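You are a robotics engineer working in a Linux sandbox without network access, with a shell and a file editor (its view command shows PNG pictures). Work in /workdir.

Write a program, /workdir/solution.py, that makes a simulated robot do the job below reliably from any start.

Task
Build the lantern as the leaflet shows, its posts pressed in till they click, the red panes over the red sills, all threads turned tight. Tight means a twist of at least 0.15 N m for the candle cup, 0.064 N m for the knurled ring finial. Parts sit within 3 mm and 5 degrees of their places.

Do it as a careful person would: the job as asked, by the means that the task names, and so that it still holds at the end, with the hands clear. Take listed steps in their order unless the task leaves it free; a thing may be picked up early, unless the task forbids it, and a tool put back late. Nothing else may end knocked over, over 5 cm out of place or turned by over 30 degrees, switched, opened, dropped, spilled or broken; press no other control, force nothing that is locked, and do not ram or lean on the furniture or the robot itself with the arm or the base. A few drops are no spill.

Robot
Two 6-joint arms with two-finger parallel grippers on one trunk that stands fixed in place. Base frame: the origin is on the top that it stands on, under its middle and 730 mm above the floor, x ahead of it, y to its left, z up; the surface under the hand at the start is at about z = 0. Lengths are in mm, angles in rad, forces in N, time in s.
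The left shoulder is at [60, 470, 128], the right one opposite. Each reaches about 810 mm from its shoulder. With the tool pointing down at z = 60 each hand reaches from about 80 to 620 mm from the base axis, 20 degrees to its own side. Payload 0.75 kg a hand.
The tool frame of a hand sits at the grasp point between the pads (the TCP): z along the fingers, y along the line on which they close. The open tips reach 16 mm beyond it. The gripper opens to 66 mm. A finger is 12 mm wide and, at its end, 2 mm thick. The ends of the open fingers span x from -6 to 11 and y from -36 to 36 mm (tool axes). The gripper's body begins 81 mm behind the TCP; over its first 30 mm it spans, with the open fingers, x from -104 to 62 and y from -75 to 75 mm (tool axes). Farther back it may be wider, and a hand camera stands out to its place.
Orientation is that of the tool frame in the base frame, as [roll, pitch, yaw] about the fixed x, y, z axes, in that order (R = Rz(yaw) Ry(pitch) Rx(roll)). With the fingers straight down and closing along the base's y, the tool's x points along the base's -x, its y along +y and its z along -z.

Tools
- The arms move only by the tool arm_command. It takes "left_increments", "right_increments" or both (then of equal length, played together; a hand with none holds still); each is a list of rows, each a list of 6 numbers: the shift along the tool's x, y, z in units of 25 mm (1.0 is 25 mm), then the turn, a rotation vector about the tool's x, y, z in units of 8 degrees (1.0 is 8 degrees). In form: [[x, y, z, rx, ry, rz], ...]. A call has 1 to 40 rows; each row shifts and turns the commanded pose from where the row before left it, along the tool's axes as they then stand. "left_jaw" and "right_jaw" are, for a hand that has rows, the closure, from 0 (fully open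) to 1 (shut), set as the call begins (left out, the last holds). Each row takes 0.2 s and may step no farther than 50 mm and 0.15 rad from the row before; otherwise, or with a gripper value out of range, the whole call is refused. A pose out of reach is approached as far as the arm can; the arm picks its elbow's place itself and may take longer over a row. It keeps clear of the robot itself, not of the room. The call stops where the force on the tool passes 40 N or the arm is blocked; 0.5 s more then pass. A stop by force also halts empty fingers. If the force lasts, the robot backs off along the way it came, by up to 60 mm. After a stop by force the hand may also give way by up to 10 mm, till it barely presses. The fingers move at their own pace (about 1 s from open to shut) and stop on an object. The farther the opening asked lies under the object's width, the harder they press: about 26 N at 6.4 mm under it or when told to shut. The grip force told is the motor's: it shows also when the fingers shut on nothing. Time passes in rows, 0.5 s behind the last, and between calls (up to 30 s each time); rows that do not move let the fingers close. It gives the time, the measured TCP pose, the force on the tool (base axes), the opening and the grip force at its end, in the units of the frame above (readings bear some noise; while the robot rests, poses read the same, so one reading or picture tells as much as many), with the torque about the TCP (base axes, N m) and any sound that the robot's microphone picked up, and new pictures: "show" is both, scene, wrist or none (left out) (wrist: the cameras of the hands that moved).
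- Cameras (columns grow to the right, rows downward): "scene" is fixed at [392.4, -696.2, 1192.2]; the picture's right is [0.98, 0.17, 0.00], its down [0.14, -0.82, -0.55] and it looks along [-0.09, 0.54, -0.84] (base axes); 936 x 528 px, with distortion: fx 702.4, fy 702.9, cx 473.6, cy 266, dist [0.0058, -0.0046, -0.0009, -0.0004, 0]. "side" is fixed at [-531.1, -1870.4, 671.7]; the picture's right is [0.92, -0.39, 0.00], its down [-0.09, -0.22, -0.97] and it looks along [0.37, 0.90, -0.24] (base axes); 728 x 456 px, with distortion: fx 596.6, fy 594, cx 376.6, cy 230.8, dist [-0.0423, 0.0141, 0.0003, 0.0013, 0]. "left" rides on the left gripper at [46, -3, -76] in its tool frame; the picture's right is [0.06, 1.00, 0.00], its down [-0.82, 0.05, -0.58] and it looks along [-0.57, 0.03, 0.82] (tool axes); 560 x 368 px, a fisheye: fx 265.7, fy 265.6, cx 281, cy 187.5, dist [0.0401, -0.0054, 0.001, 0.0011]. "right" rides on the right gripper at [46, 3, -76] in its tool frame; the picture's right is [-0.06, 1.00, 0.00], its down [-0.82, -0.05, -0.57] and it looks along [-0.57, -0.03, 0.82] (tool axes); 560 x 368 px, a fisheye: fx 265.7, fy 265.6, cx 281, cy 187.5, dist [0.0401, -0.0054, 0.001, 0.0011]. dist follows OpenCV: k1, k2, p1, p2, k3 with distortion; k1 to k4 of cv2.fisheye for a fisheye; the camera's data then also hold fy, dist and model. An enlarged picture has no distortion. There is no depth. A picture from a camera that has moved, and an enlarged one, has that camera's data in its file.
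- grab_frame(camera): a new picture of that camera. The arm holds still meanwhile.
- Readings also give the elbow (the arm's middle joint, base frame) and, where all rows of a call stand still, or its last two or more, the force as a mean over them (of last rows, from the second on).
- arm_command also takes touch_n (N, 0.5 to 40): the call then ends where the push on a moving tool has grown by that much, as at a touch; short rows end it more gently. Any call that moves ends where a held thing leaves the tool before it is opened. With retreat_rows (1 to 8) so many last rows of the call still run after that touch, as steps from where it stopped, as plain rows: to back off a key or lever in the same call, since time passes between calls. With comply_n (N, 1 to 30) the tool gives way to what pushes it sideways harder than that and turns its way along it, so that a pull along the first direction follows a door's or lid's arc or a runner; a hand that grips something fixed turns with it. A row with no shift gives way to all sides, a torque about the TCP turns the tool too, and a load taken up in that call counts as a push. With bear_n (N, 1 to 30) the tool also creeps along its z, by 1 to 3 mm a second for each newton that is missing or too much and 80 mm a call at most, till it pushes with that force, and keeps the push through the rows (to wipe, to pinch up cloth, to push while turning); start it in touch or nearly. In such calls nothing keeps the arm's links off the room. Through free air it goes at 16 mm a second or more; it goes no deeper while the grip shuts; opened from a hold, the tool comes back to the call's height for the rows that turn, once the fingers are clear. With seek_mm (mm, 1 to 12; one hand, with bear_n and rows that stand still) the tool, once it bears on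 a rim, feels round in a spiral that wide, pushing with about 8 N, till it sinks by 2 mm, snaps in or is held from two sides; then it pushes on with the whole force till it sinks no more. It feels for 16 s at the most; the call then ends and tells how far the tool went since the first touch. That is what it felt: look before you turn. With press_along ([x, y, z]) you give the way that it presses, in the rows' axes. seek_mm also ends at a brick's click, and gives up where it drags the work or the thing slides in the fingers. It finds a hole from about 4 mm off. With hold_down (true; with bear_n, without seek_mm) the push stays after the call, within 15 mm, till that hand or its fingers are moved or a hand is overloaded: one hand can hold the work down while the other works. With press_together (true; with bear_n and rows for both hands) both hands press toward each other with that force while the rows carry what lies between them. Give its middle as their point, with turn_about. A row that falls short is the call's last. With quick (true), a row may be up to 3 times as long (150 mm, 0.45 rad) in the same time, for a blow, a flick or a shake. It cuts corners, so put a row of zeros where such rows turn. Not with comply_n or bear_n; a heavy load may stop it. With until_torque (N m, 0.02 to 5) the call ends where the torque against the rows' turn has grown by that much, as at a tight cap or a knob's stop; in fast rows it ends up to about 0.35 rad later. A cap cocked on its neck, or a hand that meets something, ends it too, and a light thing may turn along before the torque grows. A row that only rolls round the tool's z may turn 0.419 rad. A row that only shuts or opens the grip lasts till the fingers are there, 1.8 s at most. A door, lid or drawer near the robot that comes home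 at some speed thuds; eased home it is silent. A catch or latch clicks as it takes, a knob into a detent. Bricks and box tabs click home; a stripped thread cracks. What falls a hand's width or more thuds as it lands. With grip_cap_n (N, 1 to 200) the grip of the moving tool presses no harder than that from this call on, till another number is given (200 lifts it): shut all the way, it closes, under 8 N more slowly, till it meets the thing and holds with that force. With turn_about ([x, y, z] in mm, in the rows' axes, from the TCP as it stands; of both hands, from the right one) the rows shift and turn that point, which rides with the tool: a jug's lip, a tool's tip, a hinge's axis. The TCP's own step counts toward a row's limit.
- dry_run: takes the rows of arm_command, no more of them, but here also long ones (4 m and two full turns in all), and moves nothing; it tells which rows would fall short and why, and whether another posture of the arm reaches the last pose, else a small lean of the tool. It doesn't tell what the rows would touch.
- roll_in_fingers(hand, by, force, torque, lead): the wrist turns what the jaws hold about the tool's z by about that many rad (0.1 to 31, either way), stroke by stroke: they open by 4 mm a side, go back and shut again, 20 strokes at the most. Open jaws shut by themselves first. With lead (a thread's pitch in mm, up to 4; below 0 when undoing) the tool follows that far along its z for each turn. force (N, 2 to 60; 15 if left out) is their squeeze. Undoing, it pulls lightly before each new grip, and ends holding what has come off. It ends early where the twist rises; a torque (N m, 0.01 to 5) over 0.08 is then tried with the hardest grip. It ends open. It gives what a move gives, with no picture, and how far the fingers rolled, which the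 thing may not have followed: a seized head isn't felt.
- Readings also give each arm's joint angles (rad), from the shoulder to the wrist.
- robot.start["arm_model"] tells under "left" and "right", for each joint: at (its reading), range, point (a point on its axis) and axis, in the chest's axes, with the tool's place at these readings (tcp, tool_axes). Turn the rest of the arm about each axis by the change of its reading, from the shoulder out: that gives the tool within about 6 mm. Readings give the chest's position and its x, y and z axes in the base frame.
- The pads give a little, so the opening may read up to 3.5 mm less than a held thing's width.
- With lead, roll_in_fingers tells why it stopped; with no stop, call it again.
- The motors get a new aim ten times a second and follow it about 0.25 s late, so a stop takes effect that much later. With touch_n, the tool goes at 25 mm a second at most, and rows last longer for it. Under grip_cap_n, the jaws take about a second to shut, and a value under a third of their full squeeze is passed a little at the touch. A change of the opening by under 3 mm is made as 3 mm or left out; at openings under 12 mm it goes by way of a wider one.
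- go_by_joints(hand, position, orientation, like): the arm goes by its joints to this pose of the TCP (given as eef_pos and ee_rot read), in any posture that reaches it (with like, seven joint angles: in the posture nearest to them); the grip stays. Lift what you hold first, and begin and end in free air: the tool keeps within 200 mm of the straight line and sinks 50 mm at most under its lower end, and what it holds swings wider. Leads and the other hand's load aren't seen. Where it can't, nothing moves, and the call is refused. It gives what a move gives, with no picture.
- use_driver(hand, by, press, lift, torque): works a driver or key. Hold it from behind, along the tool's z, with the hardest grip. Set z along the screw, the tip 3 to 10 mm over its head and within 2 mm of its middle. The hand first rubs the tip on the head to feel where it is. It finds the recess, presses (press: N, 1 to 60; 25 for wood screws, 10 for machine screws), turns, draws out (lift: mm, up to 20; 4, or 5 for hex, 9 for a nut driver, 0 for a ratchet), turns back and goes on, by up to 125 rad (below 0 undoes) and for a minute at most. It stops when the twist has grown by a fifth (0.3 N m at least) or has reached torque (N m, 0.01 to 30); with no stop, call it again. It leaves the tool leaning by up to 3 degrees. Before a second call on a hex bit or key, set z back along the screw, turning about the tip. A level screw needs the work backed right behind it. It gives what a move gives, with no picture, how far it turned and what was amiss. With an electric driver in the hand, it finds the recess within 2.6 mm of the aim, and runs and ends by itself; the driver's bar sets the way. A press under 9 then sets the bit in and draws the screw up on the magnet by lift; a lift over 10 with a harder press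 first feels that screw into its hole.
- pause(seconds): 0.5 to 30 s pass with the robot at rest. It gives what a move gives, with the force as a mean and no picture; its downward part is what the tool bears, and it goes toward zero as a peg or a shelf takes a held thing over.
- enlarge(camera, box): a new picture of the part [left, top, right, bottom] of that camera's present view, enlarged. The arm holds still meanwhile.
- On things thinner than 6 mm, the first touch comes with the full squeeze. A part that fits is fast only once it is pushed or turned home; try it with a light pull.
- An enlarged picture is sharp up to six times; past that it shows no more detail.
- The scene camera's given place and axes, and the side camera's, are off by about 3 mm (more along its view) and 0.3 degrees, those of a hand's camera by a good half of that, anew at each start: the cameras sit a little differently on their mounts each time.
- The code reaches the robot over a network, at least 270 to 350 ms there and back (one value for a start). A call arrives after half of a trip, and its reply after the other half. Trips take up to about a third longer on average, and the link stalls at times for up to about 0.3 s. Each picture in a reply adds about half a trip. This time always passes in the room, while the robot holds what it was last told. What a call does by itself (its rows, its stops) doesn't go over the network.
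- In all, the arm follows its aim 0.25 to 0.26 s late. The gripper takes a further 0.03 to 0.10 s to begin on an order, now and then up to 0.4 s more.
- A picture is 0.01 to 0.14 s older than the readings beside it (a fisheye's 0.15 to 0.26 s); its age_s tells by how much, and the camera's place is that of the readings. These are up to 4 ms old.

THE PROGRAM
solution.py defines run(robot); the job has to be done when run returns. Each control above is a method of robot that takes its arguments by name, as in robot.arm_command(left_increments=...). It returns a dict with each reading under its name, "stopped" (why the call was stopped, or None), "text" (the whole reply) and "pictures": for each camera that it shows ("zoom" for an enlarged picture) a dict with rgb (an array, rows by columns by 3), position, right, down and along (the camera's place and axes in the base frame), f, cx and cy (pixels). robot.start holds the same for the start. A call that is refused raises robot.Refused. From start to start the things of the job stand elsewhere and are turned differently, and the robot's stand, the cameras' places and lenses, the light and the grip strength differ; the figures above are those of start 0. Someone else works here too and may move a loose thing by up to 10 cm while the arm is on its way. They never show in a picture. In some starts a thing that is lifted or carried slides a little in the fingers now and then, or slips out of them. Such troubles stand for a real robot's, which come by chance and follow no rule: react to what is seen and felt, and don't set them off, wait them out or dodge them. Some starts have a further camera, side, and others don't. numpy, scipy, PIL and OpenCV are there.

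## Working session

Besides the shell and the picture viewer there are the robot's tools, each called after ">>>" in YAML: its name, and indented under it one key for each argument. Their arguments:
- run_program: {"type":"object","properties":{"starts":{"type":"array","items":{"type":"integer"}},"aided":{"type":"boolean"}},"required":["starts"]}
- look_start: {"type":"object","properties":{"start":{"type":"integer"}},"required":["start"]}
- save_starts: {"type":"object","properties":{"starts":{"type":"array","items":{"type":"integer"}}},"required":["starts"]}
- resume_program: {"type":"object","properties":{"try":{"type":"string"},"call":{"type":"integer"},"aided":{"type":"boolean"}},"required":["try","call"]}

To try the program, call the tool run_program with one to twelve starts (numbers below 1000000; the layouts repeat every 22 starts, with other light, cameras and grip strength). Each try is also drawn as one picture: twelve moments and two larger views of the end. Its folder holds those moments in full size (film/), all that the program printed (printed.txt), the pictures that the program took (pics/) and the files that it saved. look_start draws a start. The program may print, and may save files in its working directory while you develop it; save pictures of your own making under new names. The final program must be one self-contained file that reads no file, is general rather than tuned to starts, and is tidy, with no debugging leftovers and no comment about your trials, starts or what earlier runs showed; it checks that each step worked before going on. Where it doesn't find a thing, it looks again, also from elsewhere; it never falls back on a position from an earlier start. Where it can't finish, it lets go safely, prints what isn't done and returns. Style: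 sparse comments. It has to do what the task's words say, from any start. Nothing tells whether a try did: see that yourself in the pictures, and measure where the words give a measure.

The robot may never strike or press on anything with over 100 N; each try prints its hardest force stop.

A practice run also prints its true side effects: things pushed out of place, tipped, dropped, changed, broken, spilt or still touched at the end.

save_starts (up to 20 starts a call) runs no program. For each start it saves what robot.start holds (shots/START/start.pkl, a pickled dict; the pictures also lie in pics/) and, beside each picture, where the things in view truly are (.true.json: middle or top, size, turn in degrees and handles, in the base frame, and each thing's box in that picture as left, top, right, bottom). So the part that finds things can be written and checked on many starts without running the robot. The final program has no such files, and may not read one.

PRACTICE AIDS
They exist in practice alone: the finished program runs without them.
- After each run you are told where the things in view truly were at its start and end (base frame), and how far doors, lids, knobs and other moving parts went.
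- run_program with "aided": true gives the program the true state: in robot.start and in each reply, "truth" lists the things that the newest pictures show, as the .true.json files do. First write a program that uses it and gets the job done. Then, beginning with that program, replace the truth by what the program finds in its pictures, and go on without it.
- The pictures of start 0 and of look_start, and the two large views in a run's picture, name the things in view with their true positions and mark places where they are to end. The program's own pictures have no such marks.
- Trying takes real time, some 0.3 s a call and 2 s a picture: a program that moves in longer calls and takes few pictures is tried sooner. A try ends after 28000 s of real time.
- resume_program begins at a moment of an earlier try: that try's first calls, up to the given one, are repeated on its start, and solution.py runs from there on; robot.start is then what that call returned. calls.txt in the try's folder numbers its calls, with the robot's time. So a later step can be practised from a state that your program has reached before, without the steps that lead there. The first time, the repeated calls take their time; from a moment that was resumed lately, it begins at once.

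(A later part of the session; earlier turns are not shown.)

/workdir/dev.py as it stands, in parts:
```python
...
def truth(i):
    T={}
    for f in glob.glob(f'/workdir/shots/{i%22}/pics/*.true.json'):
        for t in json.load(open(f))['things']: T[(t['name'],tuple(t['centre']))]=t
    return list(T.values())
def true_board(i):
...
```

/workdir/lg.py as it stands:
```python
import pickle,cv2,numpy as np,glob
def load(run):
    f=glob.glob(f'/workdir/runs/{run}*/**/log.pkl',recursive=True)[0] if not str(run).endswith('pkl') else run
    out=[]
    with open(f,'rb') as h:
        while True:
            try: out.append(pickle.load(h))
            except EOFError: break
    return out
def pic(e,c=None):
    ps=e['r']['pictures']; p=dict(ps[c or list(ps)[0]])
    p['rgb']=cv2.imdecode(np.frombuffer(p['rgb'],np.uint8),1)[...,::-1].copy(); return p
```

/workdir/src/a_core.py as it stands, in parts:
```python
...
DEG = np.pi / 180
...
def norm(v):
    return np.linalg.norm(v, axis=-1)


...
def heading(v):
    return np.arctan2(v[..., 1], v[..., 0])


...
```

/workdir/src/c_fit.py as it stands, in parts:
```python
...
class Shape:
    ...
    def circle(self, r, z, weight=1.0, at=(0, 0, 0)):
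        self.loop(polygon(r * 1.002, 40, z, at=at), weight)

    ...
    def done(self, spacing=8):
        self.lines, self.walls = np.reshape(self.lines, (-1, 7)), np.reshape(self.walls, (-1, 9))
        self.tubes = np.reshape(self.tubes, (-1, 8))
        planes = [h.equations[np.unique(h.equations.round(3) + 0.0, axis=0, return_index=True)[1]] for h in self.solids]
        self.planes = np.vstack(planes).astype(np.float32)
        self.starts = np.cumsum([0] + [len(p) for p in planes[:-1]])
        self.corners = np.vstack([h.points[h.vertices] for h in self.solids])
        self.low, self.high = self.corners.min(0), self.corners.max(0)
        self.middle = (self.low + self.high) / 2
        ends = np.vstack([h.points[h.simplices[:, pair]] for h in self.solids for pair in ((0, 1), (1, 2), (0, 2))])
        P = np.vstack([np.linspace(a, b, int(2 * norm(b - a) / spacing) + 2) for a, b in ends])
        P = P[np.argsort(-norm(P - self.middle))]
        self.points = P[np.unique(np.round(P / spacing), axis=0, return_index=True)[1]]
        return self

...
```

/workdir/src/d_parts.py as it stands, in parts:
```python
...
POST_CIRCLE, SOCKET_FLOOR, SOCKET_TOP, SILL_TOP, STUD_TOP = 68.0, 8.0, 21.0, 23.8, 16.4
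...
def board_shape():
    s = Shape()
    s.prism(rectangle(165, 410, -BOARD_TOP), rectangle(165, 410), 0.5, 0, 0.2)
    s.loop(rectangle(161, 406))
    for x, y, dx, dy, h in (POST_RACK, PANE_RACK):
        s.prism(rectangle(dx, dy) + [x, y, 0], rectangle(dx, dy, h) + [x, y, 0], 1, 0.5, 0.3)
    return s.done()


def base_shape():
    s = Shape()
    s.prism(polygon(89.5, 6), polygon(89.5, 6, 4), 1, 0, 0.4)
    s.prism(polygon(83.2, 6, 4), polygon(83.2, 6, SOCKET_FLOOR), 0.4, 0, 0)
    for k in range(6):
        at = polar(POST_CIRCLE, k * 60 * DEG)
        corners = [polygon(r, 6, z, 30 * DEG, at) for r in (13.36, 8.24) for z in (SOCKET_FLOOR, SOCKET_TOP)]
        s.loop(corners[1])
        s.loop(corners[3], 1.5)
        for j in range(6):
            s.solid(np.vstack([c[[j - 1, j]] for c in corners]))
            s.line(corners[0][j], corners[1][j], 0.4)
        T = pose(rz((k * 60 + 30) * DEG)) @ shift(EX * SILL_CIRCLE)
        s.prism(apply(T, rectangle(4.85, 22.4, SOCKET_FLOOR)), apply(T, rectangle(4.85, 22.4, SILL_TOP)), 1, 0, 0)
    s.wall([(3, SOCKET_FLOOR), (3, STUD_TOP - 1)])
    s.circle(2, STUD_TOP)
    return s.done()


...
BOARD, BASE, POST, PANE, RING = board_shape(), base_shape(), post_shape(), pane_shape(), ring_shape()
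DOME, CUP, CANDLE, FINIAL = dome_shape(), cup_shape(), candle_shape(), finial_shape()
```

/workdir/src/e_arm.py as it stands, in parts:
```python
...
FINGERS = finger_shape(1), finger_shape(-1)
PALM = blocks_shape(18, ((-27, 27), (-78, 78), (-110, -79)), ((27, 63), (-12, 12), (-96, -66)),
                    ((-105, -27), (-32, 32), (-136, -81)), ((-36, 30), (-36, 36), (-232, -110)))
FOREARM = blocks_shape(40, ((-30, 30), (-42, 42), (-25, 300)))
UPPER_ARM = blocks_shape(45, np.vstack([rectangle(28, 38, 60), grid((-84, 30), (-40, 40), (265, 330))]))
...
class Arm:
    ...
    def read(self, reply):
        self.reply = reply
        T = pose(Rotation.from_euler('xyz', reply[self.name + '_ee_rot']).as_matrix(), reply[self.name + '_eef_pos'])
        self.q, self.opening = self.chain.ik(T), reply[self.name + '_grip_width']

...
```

View /workdir/v/scenes0.png

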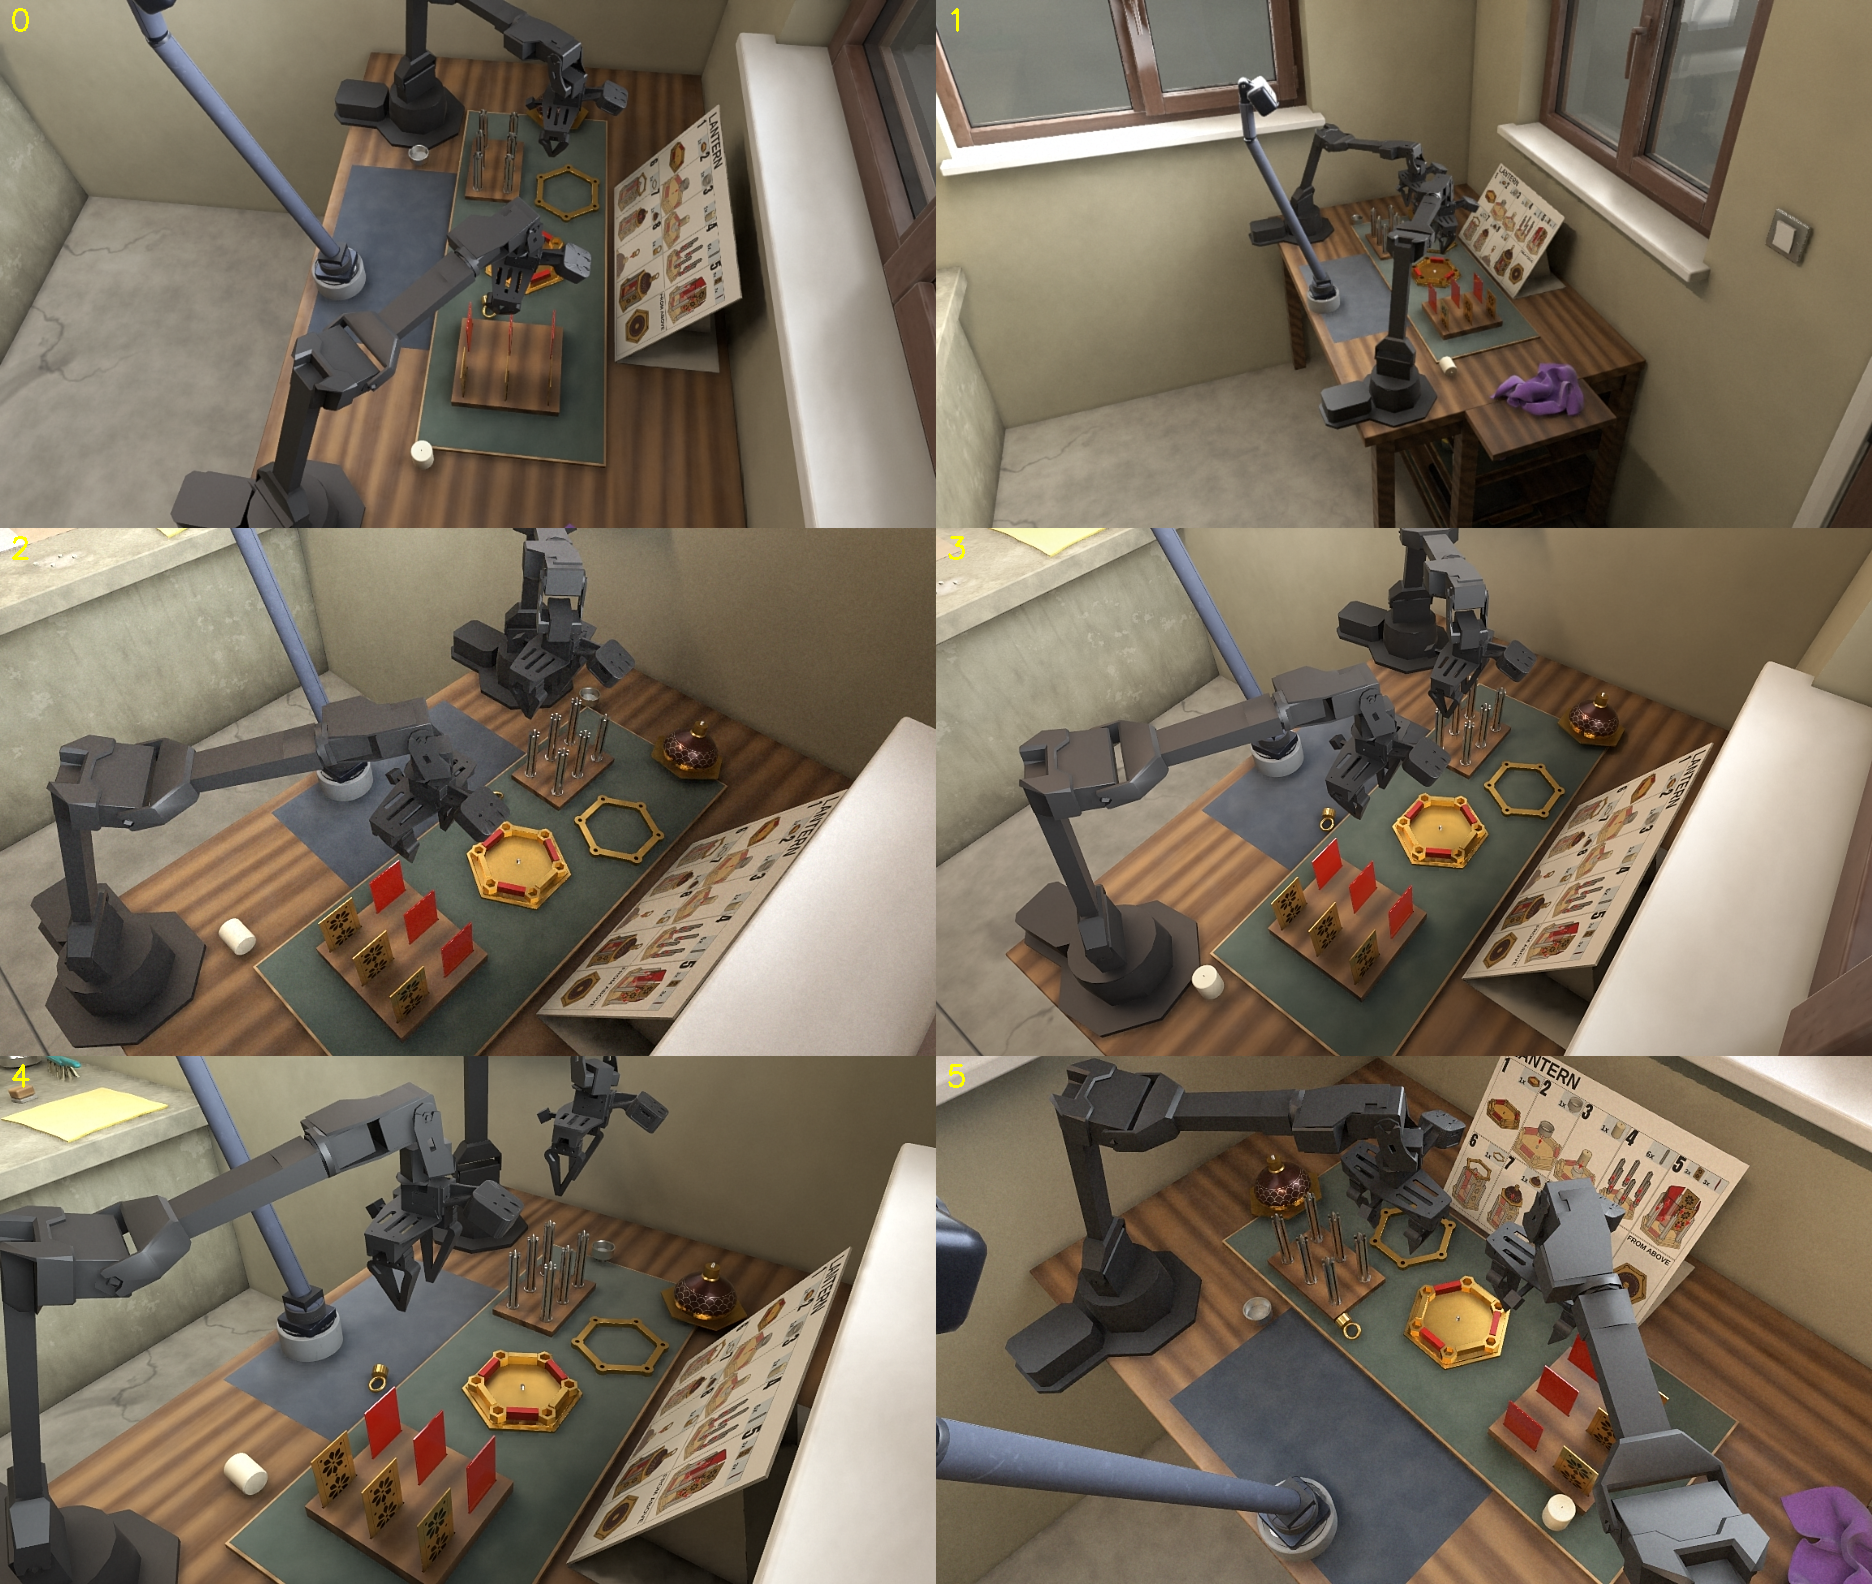

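```bash
cd /workdir; export OMP_NUM_THREADS=1; python -c "
from dev import *
for i in range(22):
    B=true_board(i); th=truth(i)
    s='%2d B %4.0f %4.0f %5.1f '%(i,B[0,3],B[1,3],heading(B[:3,0])/DEG)
    for n in ('candle cup','pillar candle','lantern dome','knurled'):
        t=[t for t in th if n in t['name']]
        if t: t=t[0]; s+='| %s %s t%d y%d'%(n[-4:],np.round(t['centre']).astype(int).tolist(),t['tilt'],t['yaw'])
    print(s)
"; ls runs/009_start19 runs/006_start11/pics | head -60
```

```text
 0 B  360  104   3.3 |  cup [90, 333, 15] t0 y16| ndle [239, -332, 23] t0 y-111| dome [380, 527, 55] t10 y-167
 1 B  383   17  -0.9 |  cup [256, 443, 15] t0 y-81| ndle [230, -428, 18] t90 y177| dome [510, 395, 57] t0 y-47
 2 B  369   61  -2.4 |  cup [216, 492, 15] t0 y153| ndle [135, -329, 18] t90 y90| dome [458, 479, 55] t10 y-13
 3 B  378  -18  -8.1 |  cup [211, 464, 15] t0 y100| ndle [195, -441, 23] t0 y-121| dome [547, 385, 55] t10 y-33
 4 B  360   43  -5.8 |  cup [343, 455, 25] t0 y95| ndle [111, -265, 18] t90 y77| dome [550, 384, 57] t0 y179
 5 B  385   50  -2.3 |  cup [180, 295, 15] t0 y4| ndle [237, -250, 33] t0 y3| dome [383, 468, 55] t10 y-125
 6 B  357   32   1.7 |  cup [143, 327, 15] t0 y-12| ndle [152, -320, 18] t90 y90| dome [318, 447, 55] t10 y126
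 7 B  375   53  -3.3 |  cup [220, 460, 18] t46 y18| ndle [205, -374, 23] t0 y59| dome [507, 455, 57] t0 y92
 8 B  377   75   4.9 |  cup [209, 506, 15] t0 y30| ndle [190, -285, 18] t90 y-81| dome [526, 458, 53] t7 y21
 9 B  375   69   2.7 |  cup [98, 316, 15] t0 y128| ndle [244, -224, 33] t0 y-90| dome [482, 469, 54] t9 y-38
10 B  365   87   1.2 |  cup [228, 446, 25] t0 y-9| ndle [266, -320, 33] t0 y81| dome [461, 520, 54] t9 y7
11 B  325   29  -1.6 |  cup [154, 360, 15] t0 y88| ndle [112, -217, 18] t90 y-91| dome [465, 409, 56] t8 y-87
12 B  319   56  -1.8 |  cup [262, 456, 25] t0 y18| ndle [148, -300, 33] t0 y-132| dome [419, 481, 54] t8 y-47
13 B  352   73  -2.0 |  cup [268, 501, 15] t0 y-112| ndle [201, -219, 33] t0 y31| dome [486, 440, 57] t0 y62
14 B  351    2  -2.7 |  cup [186, 306, 15] t0 y-167| ndle [177, -339, 33] t0 y-163| dome [480, 387, 57] t0 y107
15 B  381   61   2.0 |  cup [139, 311, 15] t0 y123| ndle [189, -333, 18] t90 y-86| dome [489, 422, 57] t0 y-23
16 B  339   81   1.3 |  cup [220, 471, 25] t0 y39| ndle [216, -209, 33] t0 y146| dome [458, 509, 53] t7 y-52
17 B  366   49  -1.0 |  cup [210, 429, 25] t0 y-56| ndle [142, -186, 18] t90 y89| dome [471, 421, 57] t0 y-158
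18 B  354   23  -8.3 |  cup [164, 226, 15] t0 y169| ndle [148, -358, 33] t0 y-75| dome [468, 411, 57] t0 y149
19 B  361   58  -3.9 |  cup [327, 465, 25] t0 y-124| ndle [202, -376, 23] t0 y117| dome [494, 431, 57] t0 y-104
20 B  373   51   2.1 |  cup [237, 387, 25] t0 y-160| ndle [239, -349, 33] t0 y-165| dome [413, 481, 54] t9 y7
21 B  375   30  -7.8 |  cup [195, 350, 15] t0 y-40| ndle [197, -266, 33] t0 y3| dome [525, 436, 54] t9 y-59
runs/006_start11/pics:
000_left.json
000_left.png
000_right.json
000_right.png
000_scene.json
000_scene.png
000_side.json
000_side.png
002_scene.json
002_scene.png
003_zoom.json
003_zoom.png
004_zoom.json
004_zoom.png
005_zoom.json
005_zoom.png
006_zoom.json
006_zoom.png
007_zoom.json
007_zoom.png
008_zoom.json
008_zoom.png
009_zoom.json
009_zoom.png
010_zoom.json
010_zoom.png
011_zoom.json
011_zoom.png
012_zoom.json
012_zoom.png
014_zoom.json
014_zoom.png

runs/009_start19:
calls.txt
film
film.png
log.pkl
pics
printed.txt
solution.py
```

```bash
cd /workdir; export OMP_NUM_THREADS=1 OPENBLAS_NUM_THREADS=1
python - <<'E'
import re
p='src/c_fit.py'; s=open(p).read()
old=s[s.index("        ends = np.vstack([h.points[h.simplices"):s.index("        P = P[np.argsort(-norm(P - self.middle))]")]
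new='''        P = np.vstack([np.linspace(a, np.linspace(b, c, int(2 * norm(c - b) / spacing) + 2),
                                   int(2 * max(norm(b - a), norm(c - a)) / spacing) + 2).reshape(-1, 3)
                       for h in self.solids for a, b, c in h.points[h.simplices]])
'''
s=s.replace(old,new); open(p,'w').write(s)
p='src/d_parts.py'; s=open(p).read()
s=s.replace("""1, 0.5, 0.3)
    return s.done()""","""1, 0.5, 0.3)
    return s.done(500)""").replace("""    s.circle(2, STUD_TOP)
    return s.done()""","""    s.circle(2, STUD_TOP)
    return s.done(500)""")
open(p,'w').write(s)
E
python -c "
import time;t=time.time()
from dev import *
print(time.time()-t)
for n in 'POST PANE RING DOME CUP CANDLE FINIAL PALM FOREARM UPPER_ARM'.split(): s=globals()[n]; print(n,len(s.points),len(s.planes))
print(len(FINGERS[0].points),len(BASE.planes))
L=load('006_start11')
for e in L[:16]:
    if e['name']=='enlarge': p=pic(e); print(e['kw'],p['rgb'].shape,p['f'],p['cx'],p['cy'])
print([e['r']['text'] for e in L if e['name']=='arm_command'][0])
print({k:v for k,v in [e['r'] for e in L if e['name']=='arm_command'][0].items() if k not in ('text','pictures')})
"
```

```text
0.5591270923614502
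POST 138 156
PANE 117 6
RING 286 132
DOME 639 126
CUP 110 104
CANDLE 130 16
FINIAL 43 128
PALM 320 24
FOREARM 82 6
UPPER_ARM 65 10
181 284
{'camera': 'scene', 'box': [428, 236, 562, 331]} (526, 936, 3) 3430.7 349.5 165.9
{'camera': 'scene', 'box': [391, 195, 493, 256]} (526, 936, 3) 5346.8 740.5 611.6
{'camera': 'scene', 'box': [338, 121, 421, 198]} (526, 936, 3) 4236.9 1110.5 989.3
{'camera': 'scene', 'box': [241, 232, 306, 287]} (526, 936, 3) 5930.4 2380.0 324.0
{'camera': 'scene', 'box': [515, 407, 600, 503]} (526, 936, 3) 3396.0 8.2 -772.2
{'camera': 'scene', 'box': [314, 177, 393, 276]} (526, 936, 3) 3295.8 1106.0 472.1
{'camera': 'scene', 'box': [332, 196, 392, 249]} (526, 936, 3) 6157.5 1575.6 693.9
{'camera': 'scene', 'box': [537, 251, 733, 439]} (526, 936, 3) 1733.8 16.6 41.8
{'camera': 'scene', 'box': [418, 318, 519, 403]} (526, 936, 3) 3836.6 499.5 -321.6
{'camera': 'scene', 'box': [382, 299, 480, 377]} (526, 936, 3) 4179.6 755.0 -222.5
{'camera': 'scene', 'box': [349, 280, 444, 353]} (526, 936, 3) 4467.6 1023.4 -101.2
clock: 2.3
left_eef_pos: [311.6, 254.4, 376.7]
left_ee_rot: [3.119, -0.023, -3.14]
left_contact_force: [-1.0, 0.2, -3.0]
left_torque: [-0.08, -0.08, 0.02]
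left_grip_width: 65.9
left_grasp_force: 0.0
left_joint angles: [0.709, 0.068, 0.0, 0.967, -0.003, 2.14, 0.709]
left_elbow: [121.1, 418.2, 422.9]
right_eef_pos: [234.5, -366.1, 343.5]
right_ee_rot: [-3.142, -0.012, -3.14]
right_contact_force: [2.2, 0.9, 1.3]
right_torque: [0.03, -0.11, -0.04]
right_grip_width: 65.9
right_grasp_force: 0.0
right_joint angles: [0.531, -0.429, 0.0, 1.597, 0.007, 1.984, 0.531]
right_elbow: [-1.1, -506.0, 426.0]
left joints allow a turn about the tool's z of: [3.665, -2.269]
right joints allow a turn about the tool's z of: [2.443, -3.491]
chest position: [-0.1, 0.1, 128.0]
chest axes: [[1.0, 0.0, 0.0], [0.0, 1.0, 0.0], [0.0, 0.0, 1.0]]
{'stopped': None, 'clock': 2.3, 'left_eef_pos': [311.6, 254.4, 376.7], 'left_ee_rot': [3.119, -0.023, -3.14], 'left_contact_force': [-1.0, 0.2, -3.0], 'left_torque': [-0.08, -0.08, 0.02], 'left_grip_width': 65.9, 'left_grasp_force': 0.0, 'left_joint angles': [0.709, 0.068, 0.0, 0.967, -0.003, 2.14, 0.709], 'left_elbow': [121.1, 418.2, 422.9], 'right_eef_pos': [234.5, -366.1, 343.5], 'right_ee_rot': [-3.142, -0.012, -3.14], 'right_contact_force': [2.2, 0.9, 1.3], 'right_torque': [0.03, -0.11, -0.04], 'right_grip_width': 65.9, 'right_grasp_force': 0.0, 'right_joint angles': [0.531, -0.429, 0.0, 1.597, 0.007, 1.984, 0.531], 'right_elbow': [-1.1, -506.0, 426.0], "left joints allow a turn about the tool's z of": [3.665, -2.269], "right joints allow a turn about the tool's z of": [2.443, -3.491], 'chest position': [-0.1, 0.1, 128.0], 'chest axes': [[1.0, 0.0, 0.0], [0.0, 1.0, 0.0], [0.0, 0.0, 1.0]], 'truth': [{'name': 'red glass pane', 'centre': [229.0, -168.0, 60.0], 'size': [58.0, 2.0, 100.0], 'yaw': -92.0, 'tilt': 2, 'foot_top_z': [10.0, 110.0]}, {'name': 'brass flower panel', 'centre': [226.0, -258.0, 60.0], 'size':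 [58.0, 2.0, 100.0], 'yaw': -92.0, 'tilt': 2, 'foot_top_z': [10.0, 110.0]}, {'name': 'red glass pane', 'centre': [303.0, -170.0, 60.0], 'size': [58.0, 2.0, 100.0], 'yaw': -92.0, 'tilt': 2, 'foot_top_z': [10.0, 110.0]}, {'name': 'brass flower panel', 'centre': [301.0, -260.0, 60.0], 'size': [58.0, 2.0, 100.0], 'yaw': -92.0, 'tilt': 2, 'foot_top_z': [10.0, 110.0]}, {'name': 'red glass pane', 'centre': [378.0, -172.0, 60.0], 'size': [58.0, 2.0, 100.0], 'yaw': -92.0, 'tilt': 2, 'foot_top_z': [10.0, 110.0]}, {'name': 'brass flower panel', 'centre': [376.0, -262.0, 60.0], 'size': [58.0, 2.0, 100.0], 'yaw': -92.0, 'tilt': 2, 'foot_top_z': [10.0, 110.0]}, {'name': 'pillar candle', 'centre': [112.0, -217.0, 18.0], 'size': [36.0, 36.0, 46.0], 'yaw': -91.0, 'tilt': 90, 'foot_top_z': [-7.0, 43.0]}, {'name': 'crown ring', 'centre': [408.0, 205.0, 15.0], 'size': [156.0, 137.0, 9.0], 'yaw': -92.0, 'tilt': 0, 'foot_top_z': [10.0, 19.0]}, {'name': 'lantern dome', 'centre': [465.0, 409.0, 56.0], 'size': [148.0, 128.0, 93.0], 'yaw': -87.0, 'tilt': 8, 'foot_top_z': [-4.0, 116.0]}, {'name': 'fluted post', 'centre': [215.0, 197.0, 73.0], 'size': [21.0, 21.0, 125.0], 'yaw': -92.0, 'tilt': 0, 'foot_top_z': [10.0, 135.0]}, {'name': 'fluted post', 'centre': [216.0, 257.0, 73.0], 'size': [21.0, 21.0, 125.0], 'yaw': -92.0, 'tilt': 0, 'foot_top_z': [10.0, 135.0]}, {'name': 'fluted post', 'centre': [218.0, 317.0, 73.0], 'size': [21.0, 21.0, 125.0], 'yaw': -92.0, 'tilt': 0, 'foot_top_z': [10.0, 135.0]}, {'name': 'fluted post', 'centre': [280.0, 195.0, 73.0], 'size': [21.0, 21.0, 125.0], 'yaw': -92.0, 'tilt': 0, 'foot_top_z': [10.0, 135.0]}, {'name': 'fluted post', 'centre': [281.0, 255.0, 73.0], 'size': [21.0, 21.0, 125.0], 'yaw': -92.0, 'tilt': 0, 'foot_top_z': [10.0, 135.0]}, {'name': 'fluted post',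 'centre': [283.0, 315.0, 73.0], 'size': [21.0, 21.0, 125.0], 'yaw': -92.0, 'tilt': 0, 'foot_top_z': [10.0, 135.0]}, {'name': 'candle cup', 'centre': [154.0, 360.0, 15.0], 'size': [44.0, 44.0, 30.0], 'yaw': 88.0, 'tilt': 0, 'foot_top_z': [0.0, 30.0]}]}
```

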